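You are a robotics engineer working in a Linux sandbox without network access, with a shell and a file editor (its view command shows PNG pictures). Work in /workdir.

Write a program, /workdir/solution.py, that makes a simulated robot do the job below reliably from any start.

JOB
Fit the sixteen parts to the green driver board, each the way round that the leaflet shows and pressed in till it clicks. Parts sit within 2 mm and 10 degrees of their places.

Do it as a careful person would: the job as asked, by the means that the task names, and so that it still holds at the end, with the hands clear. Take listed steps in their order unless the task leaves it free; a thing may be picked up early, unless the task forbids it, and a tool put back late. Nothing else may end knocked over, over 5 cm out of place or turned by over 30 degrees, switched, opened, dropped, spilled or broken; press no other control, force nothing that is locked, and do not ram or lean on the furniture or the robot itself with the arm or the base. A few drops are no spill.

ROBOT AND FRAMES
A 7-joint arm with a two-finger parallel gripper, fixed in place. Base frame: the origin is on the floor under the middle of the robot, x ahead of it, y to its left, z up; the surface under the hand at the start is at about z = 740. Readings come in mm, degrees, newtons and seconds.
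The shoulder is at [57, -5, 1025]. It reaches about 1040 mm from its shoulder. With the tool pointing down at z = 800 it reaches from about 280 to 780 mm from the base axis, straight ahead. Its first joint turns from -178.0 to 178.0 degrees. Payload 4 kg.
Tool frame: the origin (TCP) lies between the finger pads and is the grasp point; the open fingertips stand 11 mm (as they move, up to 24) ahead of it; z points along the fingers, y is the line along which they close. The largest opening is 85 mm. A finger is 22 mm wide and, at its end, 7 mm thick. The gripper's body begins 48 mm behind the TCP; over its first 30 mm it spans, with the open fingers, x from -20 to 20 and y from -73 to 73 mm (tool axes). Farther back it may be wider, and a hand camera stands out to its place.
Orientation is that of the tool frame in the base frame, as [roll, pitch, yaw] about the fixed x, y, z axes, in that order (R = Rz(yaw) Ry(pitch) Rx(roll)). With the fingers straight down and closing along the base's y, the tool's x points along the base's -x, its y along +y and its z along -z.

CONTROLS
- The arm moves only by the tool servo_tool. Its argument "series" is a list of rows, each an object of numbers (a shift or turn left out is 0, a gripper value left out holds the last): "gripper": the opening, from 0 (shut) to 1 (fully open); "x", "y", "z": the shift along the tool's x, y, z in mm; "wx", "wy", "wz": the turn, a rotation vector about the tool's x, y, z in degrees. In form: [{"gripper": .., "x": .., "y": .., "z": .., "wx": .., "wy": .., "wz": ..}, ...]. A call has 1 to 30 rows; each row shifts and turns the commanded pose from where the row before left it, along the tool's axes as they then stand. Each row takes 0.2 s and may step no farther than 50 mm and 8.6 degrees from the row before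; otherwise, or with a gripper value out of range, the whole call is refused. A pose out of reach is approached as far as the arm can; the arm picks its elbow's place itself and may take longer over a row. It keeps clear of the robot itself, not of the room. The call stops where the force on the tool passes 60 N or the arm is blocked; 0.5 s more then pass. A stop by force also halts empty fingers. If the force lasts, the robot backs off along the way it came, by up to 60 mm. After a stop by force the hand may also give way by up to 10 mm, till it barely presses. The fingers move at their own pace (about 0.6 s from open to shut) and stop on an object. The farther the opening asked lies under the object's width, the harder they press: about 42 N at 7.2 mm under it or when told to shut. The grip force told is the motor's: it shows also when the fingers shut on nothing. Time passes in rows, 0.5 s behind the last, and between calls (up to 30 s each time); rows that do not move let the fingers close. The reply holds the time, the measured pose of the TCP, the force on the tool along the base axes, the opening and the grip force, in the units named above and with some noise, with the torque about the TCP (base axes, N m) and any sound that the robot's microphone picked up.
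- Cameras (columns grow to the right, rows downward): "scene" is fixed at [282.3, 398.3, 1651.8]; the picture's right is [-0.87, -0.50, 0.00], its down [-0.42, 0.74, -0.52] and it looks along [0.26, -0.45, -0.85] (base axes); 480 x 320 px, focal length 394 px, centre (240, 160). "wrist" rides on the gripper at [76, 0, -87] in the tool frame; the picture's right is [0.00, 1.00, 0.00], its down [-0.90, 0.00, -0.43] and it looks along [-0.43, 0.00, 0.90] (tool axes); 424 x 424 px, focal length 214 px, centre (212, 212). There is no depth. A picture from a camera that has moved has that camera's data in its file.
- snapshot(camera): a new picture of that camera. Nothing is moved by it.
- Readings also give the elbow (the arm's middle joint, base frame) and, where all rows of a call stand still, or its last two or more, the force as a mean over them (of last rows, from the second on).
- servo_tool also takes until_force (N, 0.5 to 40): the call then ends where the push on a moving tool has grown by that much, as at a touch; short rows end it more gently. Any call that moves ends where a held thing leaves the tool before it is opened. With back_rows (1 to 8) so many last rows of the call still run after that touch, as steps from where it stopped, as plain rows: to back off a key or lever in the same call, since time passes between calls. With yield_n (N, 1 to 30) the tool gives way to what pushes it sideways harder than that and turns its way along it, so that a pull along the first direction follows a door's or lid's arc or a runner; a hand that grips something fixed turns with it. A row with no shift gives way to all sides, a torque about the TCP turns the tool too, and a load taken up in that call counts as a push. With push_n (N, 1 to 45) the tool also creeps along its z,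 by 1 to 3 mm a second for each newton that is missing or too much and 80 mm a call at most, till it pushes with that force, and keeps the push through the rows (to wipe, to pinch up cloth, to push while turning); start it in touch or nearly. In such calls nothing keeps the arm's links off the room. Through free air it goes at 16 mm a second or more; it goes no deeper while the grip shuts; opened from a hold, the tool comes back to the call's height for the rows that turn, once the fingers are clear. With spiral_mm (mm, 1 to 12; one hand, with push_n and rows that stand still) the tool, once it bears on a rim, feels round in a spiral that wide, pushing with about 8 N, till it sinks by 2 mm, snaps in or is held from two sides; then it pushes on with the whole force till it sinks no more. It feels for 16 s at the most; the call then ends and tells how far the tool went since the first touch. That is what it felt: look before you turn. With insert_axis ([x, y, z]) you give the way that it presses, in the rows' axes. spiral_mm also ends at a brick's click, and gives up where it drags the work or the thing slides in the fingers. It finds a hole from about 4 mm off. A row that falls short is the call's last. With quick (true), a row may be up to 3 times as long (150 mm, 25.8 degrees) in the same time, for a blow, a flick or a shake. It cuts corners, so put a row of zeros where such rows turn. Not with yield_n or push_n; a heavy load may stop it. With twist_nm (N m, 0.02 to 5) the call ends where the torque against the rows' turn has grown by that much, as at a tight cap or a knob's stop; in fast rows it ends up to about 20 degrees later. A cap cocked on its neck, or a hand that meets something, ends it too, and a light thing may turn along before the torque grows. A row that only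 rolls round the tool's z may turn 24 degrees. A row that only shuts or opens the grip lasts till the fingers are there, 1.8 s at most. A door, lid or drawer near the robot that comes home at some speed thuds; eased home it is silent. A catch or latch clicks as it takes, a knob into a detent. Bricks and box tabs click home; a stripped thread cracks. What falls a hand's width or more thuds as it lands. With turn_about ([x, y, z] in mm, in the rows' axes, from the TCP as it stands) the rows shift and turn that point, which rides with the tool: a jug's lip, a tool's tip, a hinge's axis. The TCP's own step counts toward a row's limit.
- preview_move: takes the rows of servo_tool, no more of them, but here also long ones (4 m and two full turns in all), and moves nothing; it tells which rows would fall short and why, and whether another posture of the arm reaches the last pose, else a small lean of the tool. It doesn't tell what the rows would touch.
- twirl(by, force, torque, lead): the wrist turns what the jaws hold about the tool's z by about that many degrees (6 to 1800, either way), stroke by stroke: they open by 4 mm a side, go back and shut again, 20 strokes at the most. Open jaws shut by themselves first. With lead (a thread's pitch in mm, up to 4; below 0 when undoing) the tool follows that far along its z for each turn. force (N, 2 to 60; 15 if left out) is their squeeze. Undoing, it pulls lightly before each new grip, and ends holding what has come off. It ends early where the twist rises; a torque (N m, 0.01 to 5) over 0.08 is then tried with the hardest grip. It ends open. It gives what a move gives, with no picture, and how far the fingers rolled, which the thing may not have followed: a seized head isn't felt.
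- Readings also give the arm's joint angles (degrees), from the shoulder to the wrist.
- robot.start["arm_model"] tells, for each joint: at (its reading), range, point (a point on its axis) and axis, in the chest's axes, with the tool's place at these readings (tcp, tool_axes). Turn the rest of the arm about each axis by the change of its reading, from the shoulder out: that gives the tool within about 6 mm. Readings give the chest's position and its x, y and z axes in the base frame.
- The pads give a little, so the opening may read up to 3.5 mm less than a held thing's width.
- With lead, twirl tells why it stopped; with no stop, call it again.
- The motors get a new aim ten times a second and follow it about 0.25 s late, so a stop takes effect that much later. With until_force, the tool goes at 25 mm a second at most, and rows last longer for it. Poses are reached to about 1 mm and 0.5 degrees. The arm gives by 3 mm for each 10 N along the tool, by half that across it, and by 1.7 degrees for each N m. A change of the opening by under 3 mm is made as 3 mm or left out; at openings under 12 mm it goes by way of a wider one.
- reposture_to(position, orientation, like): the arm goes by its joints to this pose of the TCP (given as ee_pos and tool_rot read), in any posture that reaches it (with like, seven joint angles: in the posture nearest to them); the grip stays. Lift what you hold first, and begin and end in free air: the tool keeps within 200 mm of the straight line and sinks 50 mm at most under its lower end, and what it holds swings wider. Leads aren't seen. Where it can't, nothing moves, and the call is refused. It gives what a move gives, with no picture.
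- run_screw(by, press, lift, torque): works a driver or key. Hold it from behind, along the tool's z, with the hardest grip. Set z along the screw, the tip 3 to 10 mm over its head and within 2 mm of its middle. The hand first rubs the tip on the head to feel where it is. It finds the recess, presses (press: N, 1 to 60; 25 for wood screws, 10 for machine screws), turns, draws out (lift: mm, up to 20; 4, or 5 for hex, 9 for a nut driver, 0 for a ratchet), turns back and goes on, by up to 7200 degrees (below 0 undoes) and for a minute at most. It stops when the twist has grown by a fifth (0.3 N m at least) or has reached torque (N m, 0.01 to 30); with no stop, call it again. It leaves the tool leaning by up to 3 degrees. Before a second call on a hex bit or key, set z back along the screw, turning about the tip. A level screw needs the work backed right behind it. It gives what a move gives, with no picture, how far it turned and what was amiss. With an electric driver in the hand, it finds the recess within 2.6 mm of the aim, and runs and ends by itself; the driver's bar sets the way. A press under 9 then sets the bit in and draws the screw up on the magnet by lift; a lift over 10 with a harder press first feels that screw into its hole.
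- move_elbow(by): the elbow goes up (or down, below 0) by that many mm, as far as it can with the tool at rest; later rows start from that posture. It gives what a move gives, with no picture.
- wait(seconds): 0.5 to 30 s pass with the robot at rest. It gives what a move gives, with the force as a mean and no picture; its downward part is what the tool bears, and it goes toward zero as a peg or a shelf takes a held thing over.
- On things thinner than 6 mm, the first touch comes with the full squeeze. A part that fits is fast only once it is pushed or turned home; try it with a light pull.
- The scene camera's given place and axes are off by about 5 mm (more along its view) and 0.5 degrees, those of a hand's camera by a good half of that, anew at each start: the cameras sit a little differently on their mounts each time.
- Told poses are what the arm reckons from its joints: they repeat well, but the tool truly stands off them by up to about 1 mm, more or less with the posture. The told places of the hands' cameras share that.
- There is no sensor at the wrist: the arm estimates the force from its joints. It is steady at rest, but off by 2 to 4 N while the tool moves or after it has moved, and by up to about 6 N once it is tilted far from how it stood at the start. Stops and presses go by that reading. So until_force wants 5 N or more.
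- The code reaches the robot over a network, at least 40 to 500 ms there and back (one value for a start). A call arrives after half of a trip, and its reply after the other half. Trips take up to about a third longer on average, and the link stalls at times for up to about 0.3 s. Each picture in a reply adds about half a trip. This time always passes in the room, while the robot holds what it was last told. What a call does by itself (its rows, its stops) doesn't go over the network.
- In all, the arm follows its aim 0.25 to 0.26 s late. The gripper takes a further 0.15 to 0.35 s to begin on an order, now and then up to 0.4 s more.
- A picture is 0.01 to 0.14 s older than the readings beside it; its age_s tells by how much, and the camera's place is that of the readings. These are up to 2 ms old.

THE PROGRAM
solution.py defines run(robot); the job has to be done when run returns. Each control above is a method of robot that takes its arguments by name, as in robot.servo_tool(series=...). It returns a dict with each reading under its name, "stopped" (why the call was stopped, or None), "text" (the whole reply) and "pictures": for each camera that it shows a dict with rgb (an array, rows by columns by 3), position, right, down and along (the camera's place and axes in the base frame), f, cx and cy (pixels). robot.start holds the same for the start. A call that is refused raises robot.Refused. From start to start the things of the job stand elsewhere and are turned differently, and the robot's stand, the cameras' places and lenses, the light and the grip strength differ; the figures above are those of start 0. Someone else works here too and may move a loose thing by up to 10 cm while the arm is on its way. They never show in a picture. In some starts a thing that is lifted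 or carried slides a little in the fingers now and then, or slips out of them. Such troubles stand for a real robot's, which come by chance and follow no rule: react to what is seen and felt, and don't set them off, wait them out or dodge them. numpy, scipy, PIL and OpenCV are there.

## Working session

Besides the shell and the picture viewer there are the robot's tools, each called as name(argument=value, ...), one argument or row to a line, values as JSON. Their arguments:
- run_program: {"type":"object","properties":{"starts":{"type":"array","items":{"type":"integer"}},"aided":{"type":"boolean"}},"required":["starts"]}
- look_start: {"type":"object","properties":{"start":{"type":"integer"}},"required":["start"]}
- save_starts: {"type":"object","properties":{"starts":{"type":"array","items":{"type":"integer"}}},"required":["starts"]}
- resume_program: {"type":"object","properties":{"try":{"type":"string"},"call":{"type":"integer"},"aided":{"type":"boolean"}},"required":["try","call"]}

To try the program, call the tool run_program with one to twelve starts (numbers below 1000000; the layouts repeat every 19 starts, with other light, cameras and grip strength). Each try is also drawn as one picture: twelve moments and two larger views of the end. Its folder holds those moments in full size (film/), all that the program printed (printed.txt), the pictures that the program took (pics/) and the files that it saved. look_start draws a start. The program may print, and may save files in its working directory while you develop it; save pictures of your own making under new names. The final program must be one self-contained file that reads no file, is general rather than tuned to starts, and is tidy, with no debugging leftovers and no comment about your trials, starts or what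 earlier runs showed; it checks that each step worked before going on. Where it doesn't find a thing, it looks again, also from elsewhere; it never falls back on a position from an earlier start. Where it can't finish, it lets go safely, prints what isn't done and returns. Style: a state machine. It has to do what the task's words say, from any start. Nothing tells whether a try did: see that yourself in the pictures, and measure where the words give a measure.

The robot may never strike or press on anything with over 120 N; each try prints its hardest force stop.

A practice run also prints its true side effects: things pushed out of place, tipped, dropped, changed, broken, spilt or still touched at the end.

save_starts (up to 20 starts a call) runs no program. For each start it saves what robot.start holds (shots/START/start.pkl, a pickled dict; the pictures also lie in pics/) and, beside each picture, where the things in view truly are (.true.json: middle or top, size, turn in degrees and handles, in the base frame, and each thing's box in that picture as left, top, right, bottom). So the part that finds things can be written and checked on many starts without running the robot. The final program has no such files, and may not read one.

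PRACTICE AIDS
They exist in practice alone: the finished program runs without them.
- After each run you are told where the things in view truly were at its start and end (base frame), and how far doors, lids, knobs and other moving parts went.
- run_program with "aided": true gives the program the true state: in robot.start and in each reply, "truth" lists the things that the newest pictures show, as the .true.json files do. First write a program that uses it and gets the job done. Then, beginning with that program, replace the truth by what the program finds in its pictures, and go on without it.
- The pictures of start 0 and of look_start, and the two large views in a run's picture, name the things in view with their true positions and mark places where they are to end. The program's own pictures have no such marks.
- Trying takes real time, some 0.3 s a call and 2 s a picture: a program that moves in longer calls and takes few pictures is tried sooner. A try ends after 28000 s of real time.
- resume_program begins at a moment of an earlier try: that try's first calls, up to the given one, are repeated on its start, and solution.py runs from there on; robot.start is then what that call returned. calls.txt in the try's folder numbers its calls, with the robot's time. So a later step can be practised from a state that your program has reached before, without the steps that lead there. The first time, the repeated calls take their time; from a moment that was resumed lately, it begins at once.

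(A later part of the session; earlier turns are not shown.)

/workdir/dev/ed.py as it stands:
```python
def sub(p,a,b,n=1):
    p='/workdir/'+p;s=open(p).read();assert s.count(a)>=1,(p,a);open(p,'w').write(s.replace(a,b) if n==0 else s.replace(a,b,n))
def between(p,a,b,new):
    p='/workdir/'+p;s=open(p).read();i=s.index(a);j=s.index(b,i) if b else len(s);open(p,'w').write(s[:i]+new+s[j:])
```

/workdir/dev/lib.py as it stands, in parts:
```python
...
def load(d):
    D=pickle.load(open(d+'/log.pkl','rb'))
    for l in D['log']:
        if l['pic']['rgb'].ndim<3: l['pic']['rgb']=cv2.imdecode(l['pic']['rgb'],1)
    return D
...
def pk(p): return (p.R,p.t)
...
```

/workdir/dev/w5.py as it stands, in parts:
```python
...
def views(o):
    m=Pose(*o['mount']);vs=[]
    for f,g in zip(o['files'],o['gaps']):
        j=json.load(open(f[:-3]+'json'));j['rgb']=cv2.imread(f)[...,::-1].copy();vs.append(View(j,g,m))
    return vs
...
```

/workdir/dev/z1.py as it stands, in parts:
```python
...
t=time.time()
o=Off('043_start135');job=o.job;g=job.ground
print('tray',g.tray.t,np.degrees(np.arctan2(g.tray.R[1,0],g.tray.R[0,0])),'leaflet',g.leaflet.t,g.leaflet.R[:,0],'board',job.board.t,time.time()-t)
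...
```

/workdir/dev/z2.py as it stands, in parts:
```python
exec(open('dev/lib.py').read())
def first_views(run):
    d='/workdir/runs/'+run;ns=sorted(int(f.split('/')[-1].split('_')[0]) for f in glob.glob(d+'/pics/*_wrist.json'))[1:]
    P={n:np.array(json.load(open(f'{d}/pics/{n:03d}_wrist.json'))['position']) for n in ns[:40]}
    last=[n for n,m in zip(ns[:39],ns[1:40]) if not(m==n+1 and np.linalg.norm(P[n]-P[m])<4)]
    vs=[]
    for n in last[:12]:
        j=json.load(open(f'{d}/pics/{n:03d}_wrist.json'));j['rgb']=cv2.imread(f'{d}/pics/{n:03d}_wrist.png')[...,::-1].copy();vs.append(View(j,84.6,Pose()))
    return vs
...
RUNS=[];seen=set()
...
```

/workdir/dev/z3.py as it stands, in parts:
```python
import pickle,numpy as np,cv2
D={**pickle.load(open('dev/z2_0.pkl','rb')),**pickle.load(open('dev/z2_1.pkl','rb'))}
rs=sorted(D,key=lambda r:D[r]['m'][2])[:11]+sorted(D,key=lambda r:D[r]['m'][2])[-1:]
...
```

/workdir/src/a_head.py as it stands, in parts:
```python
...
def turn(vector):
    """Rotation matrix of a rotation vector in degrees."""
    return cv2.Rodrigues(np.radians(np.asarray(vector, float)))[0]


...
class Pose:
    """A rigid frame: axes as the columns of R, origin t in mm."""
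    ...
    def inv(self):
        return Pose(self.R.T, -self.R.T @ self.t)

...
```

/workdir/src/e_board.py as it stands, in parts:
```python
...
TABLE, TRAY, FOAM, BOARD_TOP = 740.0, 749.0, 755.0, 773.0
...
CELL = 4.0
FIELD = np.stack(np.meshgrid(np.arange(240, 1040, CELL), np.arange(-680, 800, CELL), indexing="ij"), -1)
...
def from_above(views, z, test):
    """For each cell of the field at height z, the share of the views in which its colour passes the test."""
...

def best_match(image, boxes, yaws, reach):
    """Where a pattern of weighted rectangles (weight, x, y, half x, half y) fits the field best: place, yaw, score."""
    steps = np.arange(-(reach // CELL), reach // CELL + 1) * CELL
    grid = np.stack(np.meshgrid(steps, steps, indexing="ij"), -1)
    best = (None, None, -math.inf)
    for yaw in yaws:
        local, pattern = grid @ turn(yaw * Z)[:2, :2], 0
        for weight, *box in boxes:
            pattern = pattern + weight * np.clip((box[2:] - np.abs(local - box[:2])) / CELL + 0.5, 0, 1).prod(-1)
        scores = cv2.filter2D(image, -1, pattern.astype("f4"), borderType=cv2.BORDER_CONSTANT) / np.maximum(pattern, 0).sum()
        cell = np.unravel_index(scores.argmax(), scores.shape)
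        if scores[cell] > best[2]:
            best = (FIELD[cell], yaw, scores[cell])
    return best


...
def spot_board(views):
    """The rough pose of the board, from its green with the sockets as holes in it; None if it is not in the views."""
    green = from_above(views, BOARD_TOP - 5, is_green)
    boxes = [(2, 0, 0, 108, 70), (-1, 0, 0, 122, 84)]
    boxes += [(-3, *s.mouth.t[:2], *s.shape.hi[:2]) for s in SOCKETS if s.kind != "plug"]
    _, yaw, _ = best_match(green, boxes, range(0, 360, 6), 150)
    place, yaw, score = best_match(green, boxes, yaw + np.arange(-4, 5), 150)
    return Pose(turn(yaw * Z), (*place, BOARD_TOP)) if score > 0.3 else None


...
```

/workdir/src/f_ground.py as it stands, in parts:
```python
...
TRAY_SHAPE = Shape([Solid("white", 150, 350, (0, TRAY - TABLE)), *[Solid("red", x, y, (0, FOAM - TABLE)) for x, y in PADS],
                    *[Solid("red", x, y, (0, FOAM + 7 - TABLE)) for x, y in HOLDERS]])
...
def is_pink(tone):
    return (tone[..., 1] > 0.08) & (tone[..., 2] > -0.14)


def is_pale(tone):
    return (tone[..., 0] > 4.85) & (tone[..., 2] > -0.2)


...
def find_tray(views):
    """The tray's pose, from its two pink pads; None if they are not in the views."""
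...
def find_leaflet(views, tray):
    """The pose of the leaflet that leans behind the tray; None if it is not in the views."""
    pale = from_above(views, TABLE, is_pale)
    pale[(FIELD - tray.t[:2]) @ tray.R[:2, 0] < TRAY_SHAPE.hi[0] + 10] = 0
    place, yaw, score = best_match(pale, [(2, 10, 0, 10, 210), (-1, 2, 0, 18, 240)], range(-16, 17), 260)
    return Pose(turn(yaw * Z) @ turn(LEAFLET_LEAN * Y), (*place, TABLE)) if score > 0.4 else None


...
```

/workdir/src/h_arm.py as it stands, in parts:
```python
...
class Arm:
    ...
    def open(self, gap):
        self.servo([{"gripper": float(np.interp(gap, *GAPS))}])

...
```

View /workdir/pics/z3.png

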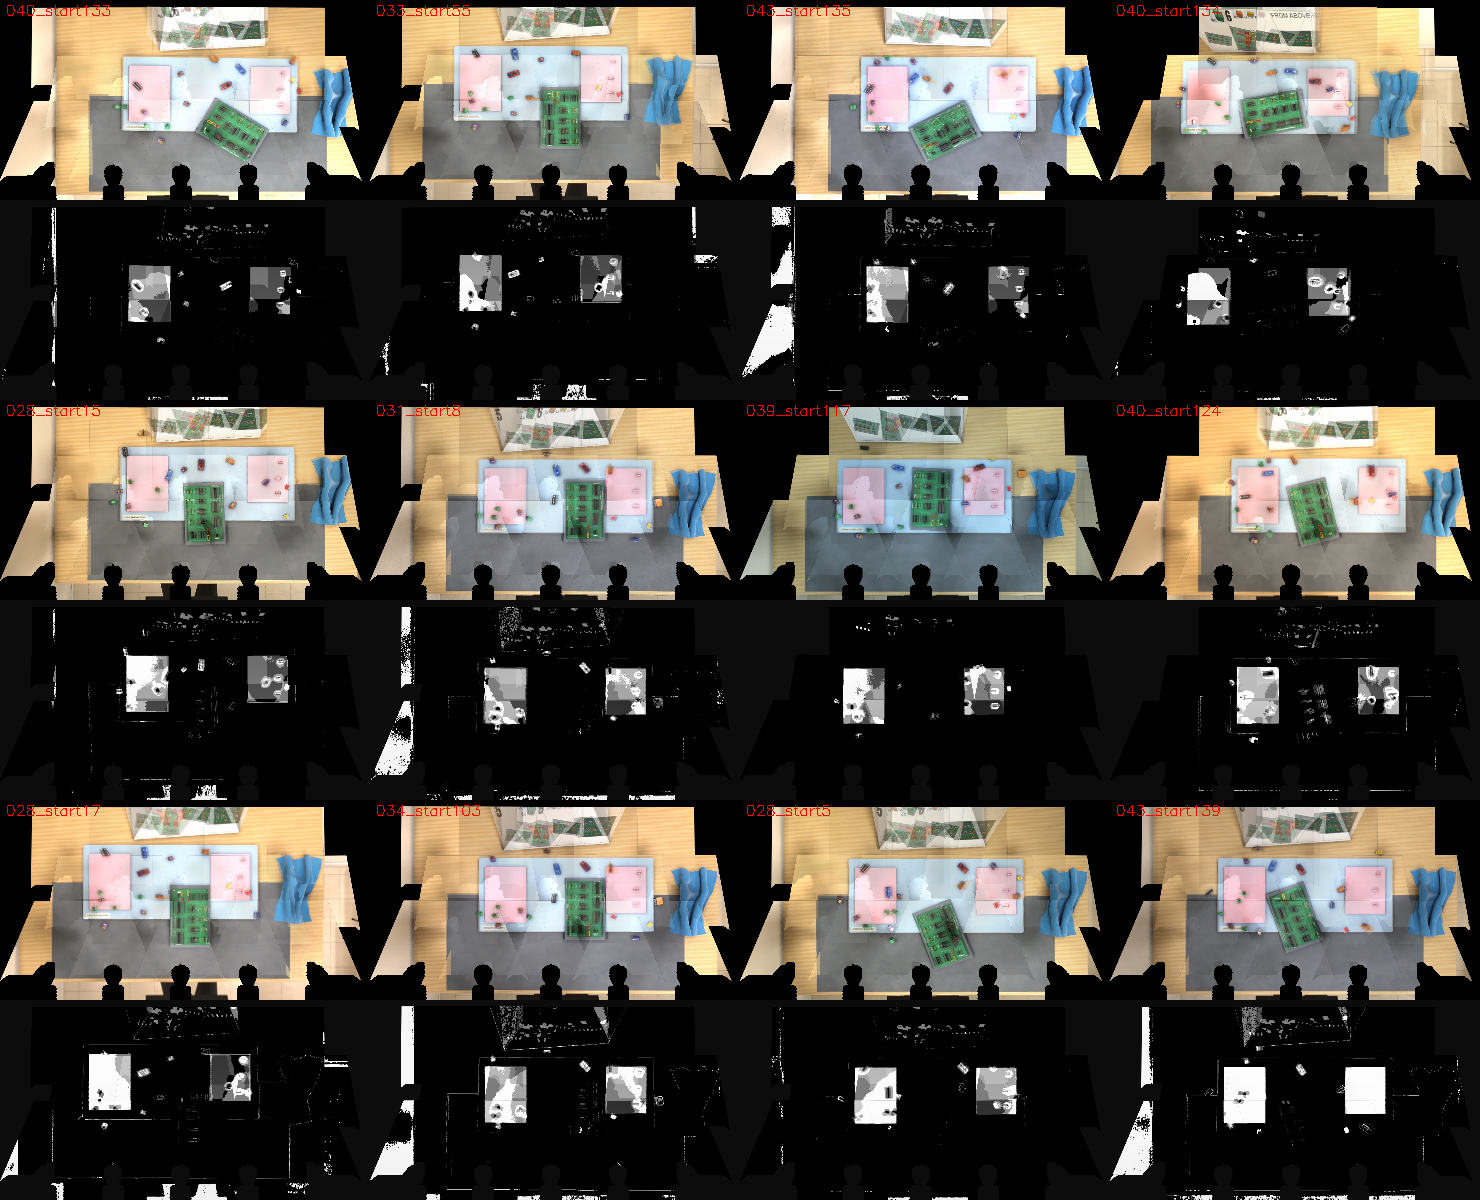

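```bash
cd /workdir && cat > dev/z4.py <<'EOF'
import sys
k=int(sys.argv[1]);__name__='x'
exec(open('dev/z2.py').read())
def is_trayish(tone): return is_pale(tone)|is_pink(tone)
out={}
for r in RUNS[k::2]:
    vs=first_views(r)
    old=find_tray(vs)
    pale=from_above(vs,TRAY,is_pale);both=from_above(vs,TRAY,is_trayish);green=from_above(vs,BOARD_TOP-5,is_green)
    loose=from_above(vs,FOAM,lambda t:(t[...,1]>0.03)&(t[...,2]>-0.14))
    out[r]=dict(pale=pale,both=both,green=green,loose=loose,old=pk(old))
pickle.dump(out,open(f'dev/z4_{k}.pkl','wb'))
EOF
(python3 dev/z4.py 0 &  python3 dev/z4.py 1; wait)
cat > dev/z5.py <<'EOF'
exec(open('dev/lib.py').read())
D={**pickle.load(open('dev/z2_0.pkl','rb')),**pickle.load(open('dev/z2_1.pkl','rb'))}
E={**pickle.load(open('dev/z4_0.pkl','rb')),**pickle.load(open('dev/z4_1.pkl','rb'))}
rows=[]
for r in sorted(D):
    e=E[r];old=Pose(*e['old'])
    s=[]
    for key in('pale','both'):
        p,y,sc=best_match(e[key],[(2,0,0,150,350),(-1,0,0,180,380)],range(-12,13,3),420)
        s.append((np.round(p-old.t[:2]),y,round(float(sc),2)))
    rows.append((s[0][2],r,s))
for x in sorted(rows,key=lambda x:x[0]): print(x[1],*[f'{a} {b} {c}' for a,b,c in x[2]],sep='  ')
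rs=[x[1] for x in sorted(rows,key=lambda x:x[0])][:7]+['043_start135']
t=[]
for r in rs:
    a=D[r]['rgb'][::-1,::-1,::-1].copy();b=np.dstack([(E[r]['pale'][::-1,::-1]*255).astype('u1')]*3);c=np.dstack([(E[r]['loose'][::-1,::-1]*255).astype('u1')]*3)
    cv2.putText(a,r,(5,15),0,.5,(0,0,255),1);t.append(np.vstack([a,b,c]))
cv2.imwrite('pics/z3.png',np.vstack([np.hstack(t[i*4:i*4+4]) for i in range(2)]))
EOF
python3 dev/z5.py
```

```text
034_start106  [ 0. -3.] 0 0.68  [ 0. -3.] 0 0.69
037_start115  [1. 1.] 0 0.68  [1. 1.] 0 0.7
034_start104  [1. 2.] 0 0.69  [1. 2.] 0 0.71
039_start117  [ 3. -1.] 0 0.7  [ 3. -1.] 0 0.71
040_start134  [ 1. -0.] 0 0.7  [ 1. -0.] 0 0.7
031_start11  [1. 2.] 0 0.71  [1. 2.] 0 0.72
027_start9  [ 2. -1.] 0 0.72  [ 2. -5.] 0 0.7
031_start8  [3. 1.] 0 0.72  [3. 1.] 0 0.73
032_start39  [ 1. -1.] 0 0.72  [ 1. -1.] 0 0.73
033_start47  [2. 1.] 0 0.72  [2. 1.] 0 0.73
039_start123  [ 2. -1.] 0 0.72  [ 2. -1.] 0 0.73
031_start7  [ 2. -2.] 0 0.73  [ 2. -2.] 0 0.74
034_start103  [ 1. -1.] 0 0.73  [ 1. -1.] 0 0.74
040_start125  [ 2. -2.] 0 0.73  [ 2. -2.] 0 0.74
040_start136  [ 1. -1.] 0 0.73  [ 1. -1.] 0 0.75
040_start142  [-1. -3.] 0 0.73  [-1. -3.] 0 0.74
028_start3  [ 2. -1.] 0 0.74  [ 2. -1.] 0 0.75
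032_start41  [2. 1.] 0 0.74  [2. 1.] 0 0.74
040_start124  [-0.  0.] 0 0.74  [-0.  0.] 0 0.75
034_start105  [0. 1.] 0 0.75  [0. 1.] 0 0.76
037_start108  [2. 2.] 0 0.75  [2. 2.] 0 0.76
039_start121  [-0. -2.] 0 0.75  [-0. -2.] 0 0.76
039_start122  [1. 0.] 0 0.75  [1. 0.] 0 0.78
027_start1  [ 0. -1.] 0 0.76  [ 0. -1.] 0 0.77
031_start10  [ 1. -2.] 0 0.76  [ 1. -2.] 0 0.78
031_start13  [ 2. -2.] 0 0.76  [ 2. -2.] 0 0.77
031_start16  [-0. -0.] 0 0.76  [-0. -0.] 0 0.77
031_start6  [ 1. -1.] 0 0.76  [ 1. -1.] 0 0.77
034_start102  [ 1. -2.] 0 0.76  [ 1. -2.] 0 0.77
037_start112  [2. 0.] 0 0.76  [2. 0.] 0 0.78
039_start120  [ 0. -1.] 0 0.76  [ 0. -1.] 0 0.77
043_start127  [2. 0.] 0 0.76  [2. 0.] 0 0.77
028_start15  [2. 1.] 0 0.77  [2. 1.] 0 0.78
033_start44  [-3.  1.] 0 0.77  [-3.  1.] 0 0.78
033_start55  [-0.  1.] 0 0.77  [-0.  1.] 0 0.78
034_start101  [ 1. -2.] 0 0.77  [ 1. -2.] 0 0.78
037_start111  [ 1. -1.] 0 0.77  [ 1. -1.] 0 0.79
039_start118  [ 1. -2.] 0 0.77  [ 1. -2.] 0 0.8
043_start129  [ 2. -1.] 0 0.77  [ 2. -1.] 0 0.78
043_start137  [ 2. -1.] 0 0.77  [-2. -1.] 0 0.77
028_start17  [ 2. -2.] 0 0.78  [ 2. -2.] 0 0.78
037_start110  [ 3. -1.] 0 0.78  [ 3. -1.] 0 0.79
037_start114  [-0.  1.] 0 0.78  [-0. -3.] 0 0.8
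043_start139  [ 3. -1.] 0 0.78  [ 3. -1.] 0 0.79
028_start14  [ 3. -2.] 0 0.79  [ 3. -2.] 0 0.81
031_start4  [-0. -2.] 0 0.79  [-0. -2.] 0 0.8
032_start50  [ 2. -1.] 0 0.79  [ 2. -1.] 0 0.8
033_start42  [ 0. -2.] 0 0.79  [ 0. -2.] 0 0.8
033_start53  [ 2. -1.] 0 0.79  [ 2. -1.] 0 0.8
040_start126  [ 1. -1.] 0 0.79  [ 1. -1.] 0 0.8
040_start133  [ 4. -1.] 0 0.79  [ 4. -1.] 0 0.8
028_start12  [ 2. -1.] 0 0.8  [ 2. -1.] 0 0.81
028_start5  [ 1. -1.] 0 0.8  [ 1. -1.] 0 0.81
032_start18  [1. 3.] 0 0.8  [1. 3.] 0 0.81
032_start38  [ 3. -2.] 0 0.8  [ 3. -2.] 0 0.81
034_start107  [0. 1.] 0 0.8  [0. 1.] 0 0.82
037_start109  [ 3. -1.] 0 0.8  [ 3. -1.] 0 0.81
037_start113  [-1.  3.] 0 0.8  [-1.  3.] 0 0.79
043_start130  [-1.  2.] 0 0.8  [-1. -2.] 0 0.81
043_start135  [  85. -465.] 0 0.8  [  85. -465.] 0 0.81
032_start52  [-0.  1.] 0 0.81  [-0.  1.] 0 0.81
033_start62  [ 3. -2.] 0 0.81  [ 3. -2.] 0 0.83
033_start71  [ 3. -1.] 0 0.81  [ 3. -1.] 0 0.83
039_start119  [ 3. -1.] 0 0.81  [ 3. -1.] 0 0.82
043_start132  [ 1. -1.] 0 0.81  [ 1. -1.] 0 0.82
027_start2  [3. 1.] 0 0.82  [3. 1.] 0 0.83
032_start40  [-1.  1.] 0 0.82  [-1.  1.] 0 0.84
032_start43  [-1.  2.] 0 0.82  [-1.  2.] 0 0.84
034_start100  [ 0. -2.] 0 0.82  [ 0. -2.] 0 0.84
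040_start131  [-0. -0.] 0 0.82  [-0. -0.] 0 0.84
027_start0  [ 4. -0.] 0 0.83  [ 4. -0.] 0 0.84
033_start59  [-0.  2.] 0 0.83  [-0.  2.] 0 0.84
039_start116  [0. 1.] 0 0.83  [0. 1.] 0 0.84
043_start128  [1. 1.] 0 0.83  [1. 1.] 0 0.84
```

View /workdir/pics/z3.png

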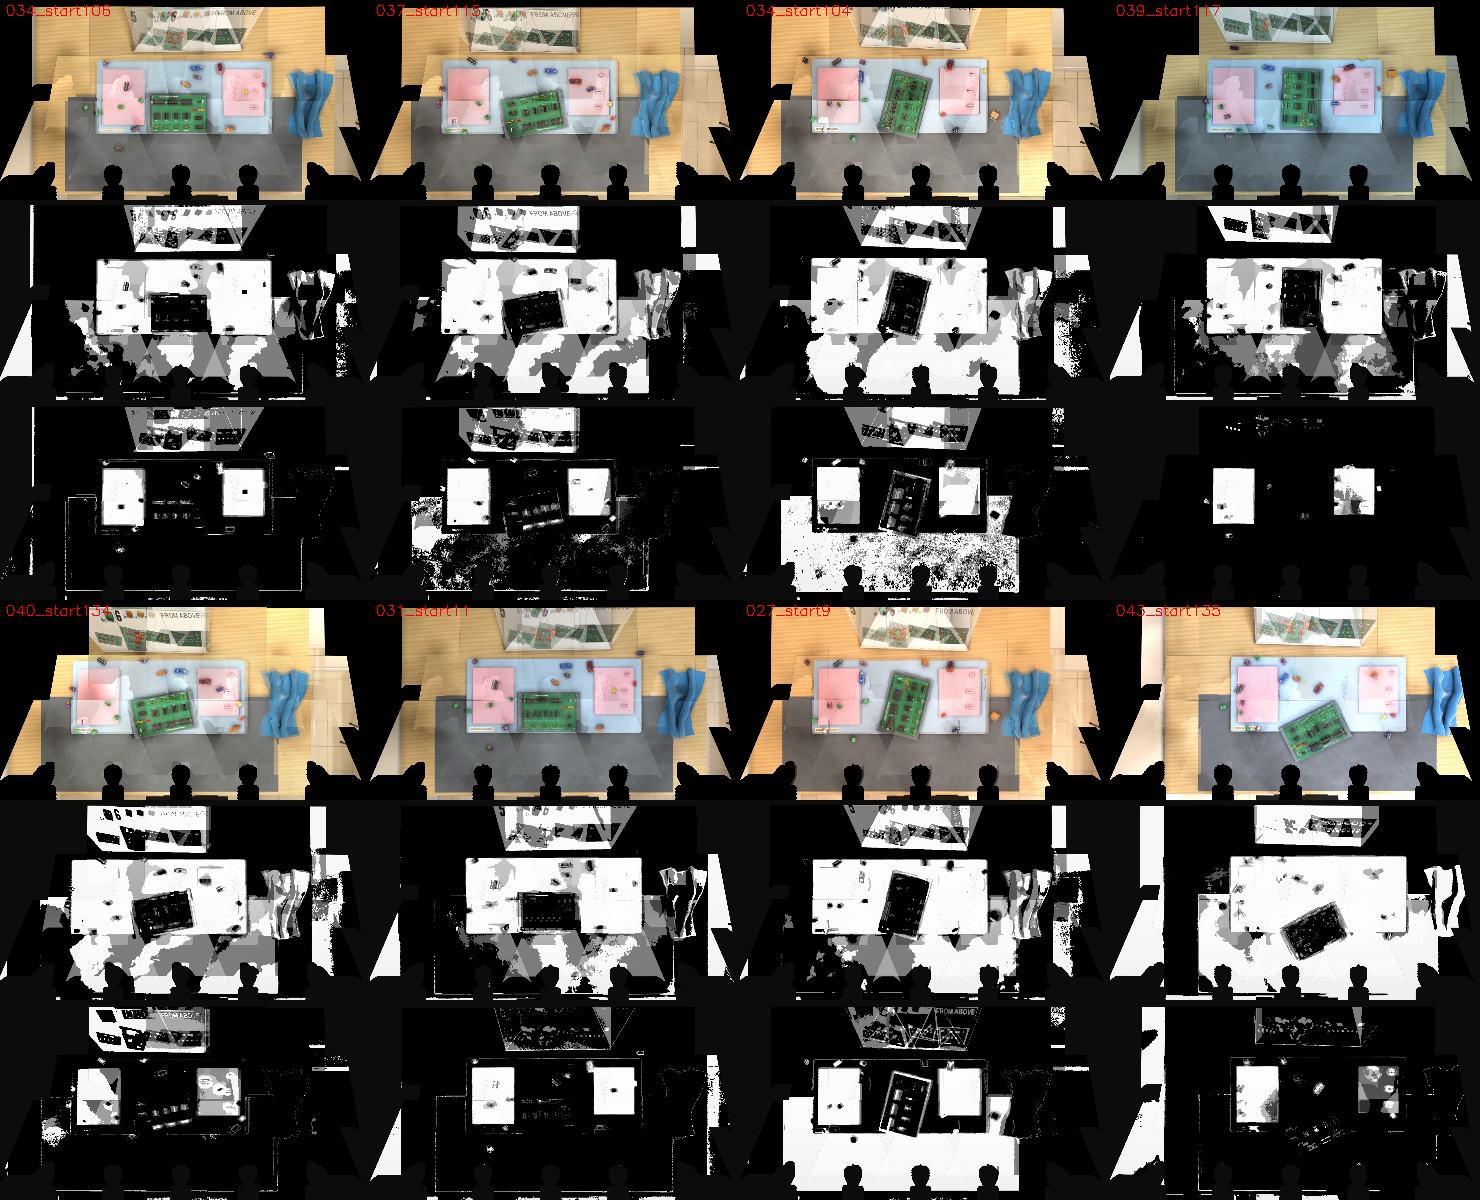

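```bash
cd /workdir && grep -n "best_match" src/*.py; cat dev/ed.py; python3 - <<'EOF'
exec(open('dev/ed.py').read())
sub('src/e_board.py','''def best_match(image, boxes, yaws, reach):
    """Where a pattern of weighted rectangles (weight, x, y, half x, half y) fits the field best: place, yaw, score."""
    steps = np.arange(-(reach // CELL), reach // CELL + 1) * CELL
    grid = np.stack(np.meshgrid(steps, steps, indexing="ij"), -1)
    best = (None, None, -math.inf)
    for yaw in yaws:
        local, pattern = grid @ turn(yaw * Z)[:2, :2], 0
        for weight, *box in boxes:
            pattern = pattern + weight * np.clip((box[2:] - np.abs(local - box[:2])) / CELL + 0.5, 0, 1).prod(-1)
        scores = cv2.filter2D(image, -1, pattern.astype("f4"), borderType=cv2.BORDER_CONSTANT) / np.maximum(pattern, 0).sum()
''','''def match_scores(image, boxes, yaw, reach):
    """For each cell of the field, how well a pattern of weighted rectangles (weight, x, y, half x, half y) fits the image there."""
    steps = np.arange(-(reach // CELL), reach // CELL + 1) * CELL
    local, pattern = np.stack(np.meshgrid(steps, steps, indexing="ij"), -1) @ turn(yaw * Z)[:2, :2], 0
    for weight, *box in boxes:
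        pattern = pattern + weight * np.clip((box[2:] - np.abs(local - box[:2])) / CELL + 0.5, 0, 1).prod(-1)
    return cv2.filter2D(image, -1, pattern.astype("f4"), borderType=cv2.BORDER_CONSTANT) / np.maximum(pattern, 0).sum()


def best_match(cues, yaws, reach):
    """Where a thing fits these cues (each an image and a pattern) best, all taken together: place, yaw, score."""
    best = (None, None, -math.inf)
    for yaw in yaws:
        scores = np.mean([match_scores(image, boxes, yaw, reach) for image, boxes in cues], 0)
''')
sub('src/e_board.py','best_match(green, boxes, range(0, 360, 6), 150)','best_match([(green, boxes)], range(0, 360, 6), 150)')
sub('src/e_board.py','best_match(green, boxes, yaw + np.arange(-4, 5), 150)','best_match([(green, boxes)], yaw + np.arange(-4, 5), 150)')
sub('src/f_ground.py','best_match(pale, [(2, 10, 0, 10, 210), (-1, 2, 0, 18, 240)], range(-16, 17), 260)','best_match([(pale, [(2, 10, 0, 10, 210), (-1, 2, 0, 18, 240)])], range(-16, 17), 260)')
sub('src/f_ground.py','''    """The tray's pose, from its two pink pads; None if it is not in the views."""
    boxes = [(weight, np.mean(x), np.mean(y), np.ptp(x) / 2 + rim, np.ptp(y) / 2 + rim)
             for x, y in PADS for weight, rim in ((2, 0), (-1, 16))]
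    place, yaw, score = best_match(from_above(views, FOAM, is_pink), boxes, range(-12, 13, 2), 360)
    if score < 0.4:
''','''    """The tray's pose, from its pale outline and its two pink pads; None if it is not in the views."""
    outline = [(weight, 0, 0, *TRAY_SHAPE.hi[:2] + rim) for weight, rim in ((2, 0), (-1, 30))]
    pads = [(weight, np.mean(x), np.mean(y), np.ptp(x) / 2 + rim, np.ptp(y) / 2 + rim)
            for x, y in PADS for weight, rim in ((2, 0), (-1, 16))]
    cues = [(from_above(views, TRAY, is_pale), outline), (from_above(views, FOAM, is_pink), pads)]
    place, yaw, score = best_match(cues, range(-12, 13, 2), 420)
    if score < 0.45:
''')
EOF
cat > dev/z6.py <<'EOF'
import sys
k=int(sys.argv[1]);__name__='x'
exec(open('dev/z2.py').read())
E={**pickle.load(open('dev/z4_0.pkl','rb')),**pickle.load(open('dev/z4_1.pkl','rb'))}
bm=best_match;log=[]
def best_match(cues,yaws,reach):
    b=bm(cues,yaws,reach);far=np.linalg.norm(FIELD-b[0],axis=2)>80
    second=max(np.mean([match_scores(i,x,y,reach) for i,x in cues],0)[far].max() for y in yaws)
    log.append(f'{b[2]:.2f}/{second:.2f}');return b
yw=lambda p:np.degrees(np.arctan2(p.R[1,0],p.R[0,0]))
for r in RUNS[k::2]:
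    vs=first_views(r);log.clear()
    old=Pose(*E[r]['old']);new=find_tray(vs);lf=find_leaflet(vs,new);b=spot_board(vs)
    print('%-13s tray %s d %.1f %.2f yaw %.1f | leaf %s %s %.0f | board %s'%(r,log[0],np.linalg.norm(new.t-old.t),yw(new)-yw(old),yw(new),log[1],np.round((new.inv()@lf.t)[:2]) if lf else None,yw(lf) if lf else 0,log[3]),flush=True)
EOF
(python3 dev/z6.py 0 > /tmp/a0.txt 2>&1 &  python3 dev/z6.py 1 > /tmp/a1.txt 2>&1; wait); sort -k3 /tmp/a0.txt /tmp/a1.txt
```

```text
src/e_board.py:31:def best_match(image, boxes, yaws, reach):
src/e_board.py:56:    _, yaw, _ = best_match(green, boxes, range(0, 360, 6), 150)
src/e_board.py:57:    place, yaw, score = best_match(green, boxes, yaw + np.arange(-4, 5), 150)
src/f_ground.py:33:    place, yaw, score = best_match(from_above(views, FOAM, is_pink), boxes, range(-12, 13, 2), 360)
src/f_ground.py:64:    place, yaw, score = best_match(pale, [(2, 10, 0, 10, 210), (-1, 2, 0, 18, 240)], range(-16, 17), 260)
def sub(p,a,b,n=1):
    p='/workdir/'+p;s=open(p).read();assert s.count(a)>=1,(p,a);open(p,'w').write(s.replace(a,b) if n==0 else s.replace(a,b,n))
def between(p,a,b,new):
    p='/workdir/'+p;s=open(p).read();i=s.index(a);j=s.index(b,i) if b else len(s);open(p,'w').write(s[:i]+new+s[j:])
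                               ~~~~~~~~~^^^^
                               ~~~~~~~~~^^^^
                        ~~~~~~~~~~^^^^^^^^^^^^^^^^^^^^^^^^^^^^^^^^^^^^^^^^^^^^^^^^^^^^^^^^^^^^^^^^^
                        ~~~~~~~~~~^^^^^^^^^^^^^^^^^^^^^^^^^^^^^^^^^^^^^^^^^^^^^^^^^^^^^^^^^^^^^^^^^
    old=Pose(*E[r]['old']);new=find_tray(vs);lf=find_leaflet(vs,new);b=spot_board(vs)
    old=Pose(*E[r]['old']);new=find_tray(vs);lf=find_leaflet(vs,new);b=spot_board(vs)
  File "/workdir/dev/z6.py", line 13, in <module>
  File "/workdir/dev/z6.py", line 13, in <module>
  File "/workdir/src/f_ground.py", line 33, in find_tray
  File "/workdir/src/f_ground.py", line 33, in find_tray
Traceback (most recent call last):
Traceback (most recent call last):
TypeError: best_match() takes 3 positional arguments but 4 were given
TypeError: best_match() takes 3 positional arguments but 4 were given
Traceback (most recent call last):
  File "<stdin>", line 30, in <module>
  File "<string>", line 2, in sub
AssertionError: ('/workdir/src/f_ground.py', '    """The tray\'s pose, from its two pink pads; None if it is not in the views."""\n    boxes = [(weight, np.mean(x), np.mean(y), np.ptp(x) / 2 + rim, np.ptp(y) / 2 + rim)\n             for x, y in PADS for weight, rim in ((2, 0), (-1, 16))]\n    place, yaw, score = best_match(from_above(views, FOAM, is_pink), boxes, range(-12, 13, 2), 360)\n    if score < 0.4:\n')
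```

```bash
cd /workdir && sed -n 28,36p src/f_ground.py | cat -A | cut -c1-150; python3 - <<'EOF'
exec(open('dev/ed.py').read())
between('src/f_ground.py','''    """The tray's pose, from its two''','''        return None
    steps''','''    """The tray's pose, from its pale outline and its two pink pads; None if it is not in the views."""
    outline = [(weight, 0, 0, *TRAY_SHAPE.hi[:2] + rim) for weight, rim in ((2, 0), (-1, 30))]
    pads = [(weight, np.mean(x), np.mean(y), np.ptp(x) / 2 + rim, np.ptp(y) / 2 + rim)
            for x, y in PADS for weight, rim in ((2, 0), (-1, 16))]
    cues = [(from_above(views, TRAY, is_pale), outline), (from_above(views, FOAM, is_pink), pads)]
    place, yaw, score = best_match(cues, range(-12, 13, 2), 420)
    if score < 0.45:
''')
EOF
diff -r src bak/040/src
```

```text
$
def find_tray(views):$
    """The tray's pose, from its two pink pads; None if they are not in the views."""$
    boxes = [(weight, np.mean(x), np.mean(y), np.ptp(x) / 2 + rim, np.ptp(y) / 2 + rim)$
             for x, y in PADS for weight, rim in ((2, 0), (-1, 16))]$
    place, yaw, score = best_match(from_above(views, FOAM, is_pink), boxes, range(-12, 13, 2), 360)$
    if score < 0.4:$
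        return None$
    steps = np.linspace(0.05, 0.95, 14)[:, None]$
diff -r src/e_board.py bak/040/src/e_board.py
31,32c31,32
< def match_scores(image, boxes, yaw, reach):
<     """For each cell of the field, how well a pattern of weighted rectangles (weight, x, y, half x, half y) fits the image there."""
---
> def best_match(image, boxes, yaws, reach):
>     """Where a pattern of weighted rectangles (weight, x, y, half x, half y) fits the field best: place, yaw, score."""
34,41c34
<     local, pattern = np.stack(np.meshgrid(steps, steps, indexing="ij"), -1) @ turn(yaw * Z)[:2, :2], 0
<     for weight, *box in boxes:
<         pattern = pattern + weight * np.clip((box[2:] - np.abs(local - box[:2])) / CELL + 0.5, 0, 1).prod(-1)
<     return cv2.filter2D(image, -1, pattern.astype("f4"), borderType=cv2.BORDER_CONSTANT) / np.maximum(pattern, 0).sum()
< 
< 
< def best_match(cues, yaws, reach):
<     """Where a thing fits these cues (each an image and a pattern) best, all taken together: place, yaw, score."""
---
>     grid = np.stack(np.meshgrid(steps, steps, indexing="ij"), -1)
44c37,40
<         scores = np.mean([match_scores(image, boxes, yaw, reach) for image, boxes in cues], 0)
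---
>         local, pattern = grid @ turn(yaw * Z)[:2, :2], 0
>         for weight, *box in boxes:
>             pattern = pattern + weight * np.clip((box[2:] - np.abs(local - box[:2])) / CELL + 0.5, 0, 1).prod(-1)
>         scores = cv2.filter2D(image, -1, pattern.astype("f4"), borderType=cv2.BORDER_CONSTANT) / np.maximum(pattern, 0).sum()
60,61c56,57
<     _, yaw, _ = best_match([(green, boxes)], range(0, 360, 6), 150)
<     place, yaw, score = best_match([(green, boxes)], yaw + np.arange(-4, 5), 150)
---
>     _, yaw, _ = best_match(green, boxes, range(0, 360, 6), 150)
>     place, yaw, score = best_match(green, boxes, yaw + np.arange(-4, 5), 150)
diff -r src/f_ground.py bak/040/src/f_ground.py
30,36c30,34
<     """The tray's pose, from its pale outline and its two pink pads; None if it is not in the views."""
<     outline = [(weight, 0, 0, *TRAY_SHAPE.hi[:2] + rim) for weight, rim in ((2, 0), (-1, 30))]
<     pads = [(weight, np.mean(x), np.mean(y), np.ptp(x) / 2 + rim, np.ptp(y) / 2 + rim)
<             for x, y in PADS for weight, rim in ((2, 0), (-1, 16))]
<     cues = [(from_above(views, TRAY, is_pale), outline), (from_above(views, FOAM, is_pink), pads)]
<     place, yaw, score = best_match(cues, range(-12, 13, 2), 420)
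<     if score < 0.45:
---
>     """The tray's pose, from its two pink pads; None if they are not in the views."""
>     boxes = [(weight, np.mean(x), np.mean(y), np.ptp(x) / 2 + rim, np.ptp(y) / 2 + rim)
>              for x, y in PADS for weight, rim in ((2, 0), (-1, 16))]
>     place, yaw, score = best_match(from_above(views, FOAM, is_pink), boxes, range(-12, 13, 2), 360)
>     if score < 0.4:
66c64
<     place, yaw, score = best_match([(pale, [(2, 10, 0, 10, 210), (-1, 2, 0, 18, 240)])], range(-16, 17), 260)
---
>     place, yaw, score = best_match(pale, [(2, 10, 0, 10, 210), (-1, 2, 0, 18, 240)], range(-16, 17), 260)
```

```bash
cd /workdir && (python3 dev/z6.py 0 > /tmp/a0.txt 2>&1 &  python3 dev/z6.py 1 > /tmp/a1.txt 2>&1; wait); sort -k3 /tmp/a0.txt /tmp/a1.txt
```

```text
040_start133  tray 0.61/0.46 d 0.0 0.00 yaw -0.7 | leaf 0.94/0.74 [188.  -7.] 3 | board 0.83/0.32
040_start134  tray 0.63/0.45 d 0.0 0.00 yaw 0.2 | leaf 0.83/0.62 [182.  19.] 0 | board 0.78/0.33
033_start55   tray 0.65/0.45 d 0.0 0.00 yaw -0.2 | leaf 0.93/0.71 [188. -62.] 4 | board 0.83/0.31
043_start135  tray 0.65/0.50 d 471.4 -11.70 yaw 0.2 | leaf 0.92/0.72 [200.  39.] -2 | board 0.76/0.33
039_start117  tray 0.67/0.45 d 0.1 0.00 yaw -0.1 | leaf 0.89/0.71 [219.  71.] -1 | board 0.84/0.34
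031_start8    tray 0.67/0.47 d 0.0 0.00 yaw -0.1 | leaf 0.92/0.68 [195.  33.] 4 | board 0.82/0.34
028_start15   tray 0.69/0.50 d 0.6 0.07 yaw -0.0 | leaf 0.94/0.72 [181.  -2.] 3 | board 0.89/0.35
040_start124  tray 0.70/0.47 d 0.0 0.00 yaw 0.0 | leaf 0.87/0.70 [192.  -8.] 2 | board 0.79/0.33
034_start103  tray 0.71/0.48 d 0.0 0.00 yaw 0.0 | leaf 0.91/0.72 [193.  43.] 4 | board 0.82/0.33
037_start115  tray 0.71/0.50 d 0.0 0.00 yaw 0.1 | leaf 0.87/0.65 [181.  20.] 0 | board 0.84/0.35
028_start17   tray 0.72/0.52 d 0.1 -0.02 yaw -0.0 | leaf 0.94/0.70 [190. -70.] 4 | board 0.77/0.32
034_start104  tray 0.74/0.51 d 0.0 0.00 yaw -0.1 | leaf 0.89/0.69 [193. -62.] -2 | board 0.79/0.33
028_start5    tray 0.76/0.51 d 0.0 0.00 yaw 0.1 | leaf 0.91/0.70 [193.  15.] 2 | board 0.81/0.32
034_start106  tray 0.77/0.52 d 0.0 0.00 yaw -0.1 | leaf 0.91/0.70 [184. -19.] 0 | board 0.77/0.33
037_start108  tray 0.78/0.51 d 0.0 0.00 yaw 0.0 | leaf 0.94/0.73 [210. -50.] 5 | board 0.82/0.32
027_start2    tray 0.80/0.54 d 0.0 0.00 yaw 0.0 | leaf 0.91/0.72 [199.  37.] -2 | board 0.80/0.34
039_start120  tray 0.81/0.51 d 0.0 0.00 yaw 0.0 | leaf 0.92/0.71 [212.  19.] 4 | board 0.83/0.33
031_start7    tray 0.81/0.52 d 0.2 -0.05 yaw 0.0 | leaf 0.92/0.70 [186. -18.] -2 | board 0.83/0.31
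043_start132  tray 0.81/0.54 d 0.0 0.00 yaw -0.1 | leaf 0.93/0.71 [205.  92.] -6 | board 0.83/0.33
040_start126  tray 0.81/0.54 d 0.0 0.00 yaw 0.1 | leaf 0.87/0.67 [197.  47.] 2 | board 0.81/0.34
034_start105  tray 0.82/0.52 d 0.0 0.00 yaw 0.0 | leaf 0.88/0.69 [192. -11.] 2 | board 0.82/0.34
027_start9    tray 0.82/0.53 d 0.0 0.00 yaw -0.0 | leaf 0.93/0.68 [194. -61.] -2 | board 0.78/0.31
043_start129  tray 0.82/0.55 d 0.0 0.00 yaw -0.1 | leaf 0.94/0.72 [182.  -4.] 3 | board 0.83/0.35
032_start50   tray 0.82/0.55 d 0.0 0.00 yaw 0.0 | leaf 0.87/0.69 [198.  47.] 2 | board 0.77/0.34
037_start110  tray 0.82/0.55 d 0.0 0.00 yaw 0.0 | leaf 0.94/0.72 [179.  -1.] 3 | board 0.80/0.33
039_start123  tray 0.83/0.53 d 0.0 0.00 yaw 0.1 | leaf 0.92/0.69 [193. -61.] -2 | board 0.83/0.33
040_start125  tray 0.83/0.53 d 0.2 -0.04 yaw -0.0 | leaf 0.93/0.69 [186. -18.] 1 | board 0.83/0.35
039_start121  tray 0.83/0.54 d 0.0 0.00 yaw 0.0 | leaf 0.89/0.70 [184. -22.] -2 | board 0.83/0.32
031_start11   tray 0.83/0.54 d 0.0 0.00 yaw 0.0 | leaf 0.90/0.68 [185. -23.] 1 | board 0.80/0.33
032_start39   tray 0.83/0.55 d 0.0 0.00 yaw -0.0 | leaf 0.86/0.66 [181.  19.] -1 | board 0.81/0.33
037_start111  tray 0.83/0.56 d 0.0 0.00 yaw 0.0 | leaf 0.92/0.68 [173.  55.] 0 | board 0.81/0.33
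031_start16   tray 0.83/0.56 d 0.0 0.00 yaw 0.1 | leaf 0.96/0.71 [168.  55.] 0 | board 0.72/0.32
032_start38   tray 0.83/0.57 d 0.0 0.00 yaw -0.8 | leaf 0.88/0.67 [187.  -7.] 3 | board 0.84/0.33
040_start136  tray 0.84/0.49 d 0.0 0.00 yaw 0.0 | leaf 0.94/0.69 [221.  63.] 0 | board 0.81/0.33
028_start3    tray 0.84/0.52 d 0.1 0.01 yaw 0.0 | leaf 0.91/0.70 [222.  63.] 0 | board 0.77/0.32
032_start41   tray 0.84/0.52 d 0.1 0.04 yaw -0.0 | leaf 0.93/0.69 [222.  65.] 0 | board 0.82/0.35
040_start142  tray 0.84/0.53 d 0.0 0.00 yaw -0.0 | leaf 0.88/0.69 [191. -59.] -2 | board 0.79/0.32
031_start6    tray 0.84/0.53 d 0.0 0.00 yaw 0.1 | leaf 0.89/0.71 [209.  31.] 4 | board 0.76/0.32
037_start112  tray 0.84/0.57 d 0.0 0.00 yaw 0.0 | leaf 0.94/0.68 [190. -68.] 4 | board 0.81/0.29
033_start47   tray 0.84/0.57 d 0.0 0.04 yaw 0.1 | leaf 0.89/0.67 [194. -55.] -2 | board 0.81/0.33
032_start18   tray 0.84/0.58 d 0.0 0.00 yaw -0.3 | leaf 0.91/0.68 [205.  88.] -6 | board 0.71/0.31
043_start127  tray 0.85/0.52 d 0.0 0.02 yaw 0.0 | leaf 0.92/0.70 [210. -48.] 5 | board 0.76/0.33
031_start13   tray 0.85/0.52 d 0.8 0.12 yaw 0.1 | leaf 0.92/0.73 [210. -50.] 5 | board 0.78/0.31
031_start10   tray 0.85/0.53 d 0.0 0.00 yaw -0.0 | leaf 0.87/0.70 [193. -14.] 2 | board 0.86/0.34
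033_start44   tray 0.85/0.53 d 0.0 0.00 yaw -0.0 | leaf 0.89/0.68 [209.  25.] 4 | board 0.72/0.28
034_start102  tray 0.85/0.53 d 0.0 0.00 yaw 0.1 | leaf 0.89/0.68 [185. -14.] -3 | board 0.77/0.31
039_start122  tray 0.85/0.54 d 0.0 0.00 yaw 0.0 | leaf 0.90/0.71 [193.  40.] 4 | board 0.82/0.32
037_start109  tray 0.85/0.55 d 0.0 0.00 yaw -0.0 | leaf 0.91/0.71 [203. -73.] 5 | board 0.84/0.34
043_start137  tray 0.85/0.55 d 0.0 0.00 yaw 0.1 | leaf 0.89/0.67 [194.  51.] 6 | board 0.82/0.32
033_start62   tray 0.85/0.56 d 0.1 -0.01 yaw -0.0 | leaf 0.92/0.72 [195.   6.] 2 | board 0.80/0.32
039_start119  tray 0.85/0.57 d 0.0 0.00 yaw -0.0 | leaf 0.89/0.69 [195.   7.] 2 | board 0.78/0.32
034_start101  tray 0.86/0.53 d 0.0 0.00 yaw -0.1 | leaf 0.92/0.72 [208.  31.] 4 | board 0.80/0.30
027_start1    tray 0.86/0.54 d 0.0 0.00 yaw -0.1 | leaf 0.57/0.56 [180.  19.] 0 | board 0.83/0.34
039_start118  tray 0.86/0.54 d 0.0 0.00 yaw 0.2 | leaf 0.88/0.68 [193.  53.] 6 | board 0.80/0.32
028_start14   tray 0.86/0.55 d 0.0 0.00 yaw -0.0 | leaf 0.91/0.71 [203. -70.] 5 | board 0.80/0.33
032_start52   tray 0.86/0.55 d 0.0 0.00 yaw 0.0 | leaf 0.94/0.73 [200. -68.] 5 | board 0.79/0.32
033_start71   tray 0.86/0.56 d 0.0 0.00 yaw -0.0 | leaf 0.92/0.70 [203. -73.] 5 | board 0.80/0.33
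033_start53   tray 0.86/0.57 d 0.0 0.00 yaw 0.0 | leaf 0.94/0.72 [182.  -5.] 3 | board 0.80/0.33
033_start59   tray 0.86/0.57 d 0.0 0.00 yaw 0.1 | leaf 0.92/0.72 [200.  37.] -2 | board 0.80/0.35
043_start130  tray 0.86/0.58 d 0.0 0.00 yaw -0.1 | leaf 0.90/0.66 [175.  59.] 0 | board 0.78/0.33
043_start139  tray 0.87/0.54 d 0.0 0.00 yaw -0.0 | leaf 0.93/0.71 [211.  23.] 4 | board 0.83/0.33
037_start113  tray 0.87/0.56 d 0.0 0.00 yaw 0.1 | leaf 0.92/0.69 [203.  86.] -6 | board 0.81/0.34
028_start12   tray 0.87/0.57 d 0.0 0.00 yaw -0.0 | leaf 0.93/0.72 [194.  55.] 2 | board 0.81/0.34
037_start114  tray 0.87/0.57 d 0.0 0.00 yaw -0.6 | leaf 0.85/0.65 [188.  -9.] 3 | board 0.83/0.35
031_start4    tray 0.88/0.55 d 0.0 0.00 yaw 0.0 | leaf 0.87/0.65 [192.  54.] 6 | board 0.83/0.33
033_start42   tray 0.88/0.56 d 0.0 0.00 yaw 0.0 | leaf 0.94/0.72 [192.  54.] 6 | board 0.79/0.31
043_start128  tray 0.88/0.56 d 0.0 0.00 yaw 0.0 | leaf 0.94/0.72 [201. -67.] 5 | board 0.82/0.32
032_start43   tray 0.88/0.56 d 0.0 0.00 yaw 0.1 | leaf 0.93/0.71 [195.   9.] 2 | board 0.77/0.32
034_start100  tray 0.88/0.57 d 0.0 0.00 yaw -0.0 | leaf 0.89/0.69 [192.  14.] 2 | board 0.73/0.32
039_start116  tray 0.88/0.57 d 0.0 0.00 yaw -0.1 | leaf 0.93/0.70 [200.  42.] -2 | board 0.76/0.35
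034_start107  tray 0.88/0.58 d 0.0 0.00 yaw 0.0 | leaf 0.90/0.68 [196.  53.] 2 | board 0.85/0.34
040_start131  tray 0.88/0.58 d 0.0 0.00 yaw 0.0 | leaf 0.94/0.71 [188. -60.] 4 | board 0.82/0.33
027_start0    tray 0.89/0.58 d 0.0 0.00 yaw -0.6 | leaf 0.60/0.59 [189. -14.] 3 | board 0.80/0.34
032_start40   tray 0.89/0.58 d 0.0 0.00 yaw 0.1 | leaf 0.85/0.72 [203.  53.] -2 | board 0.81/0.35
```

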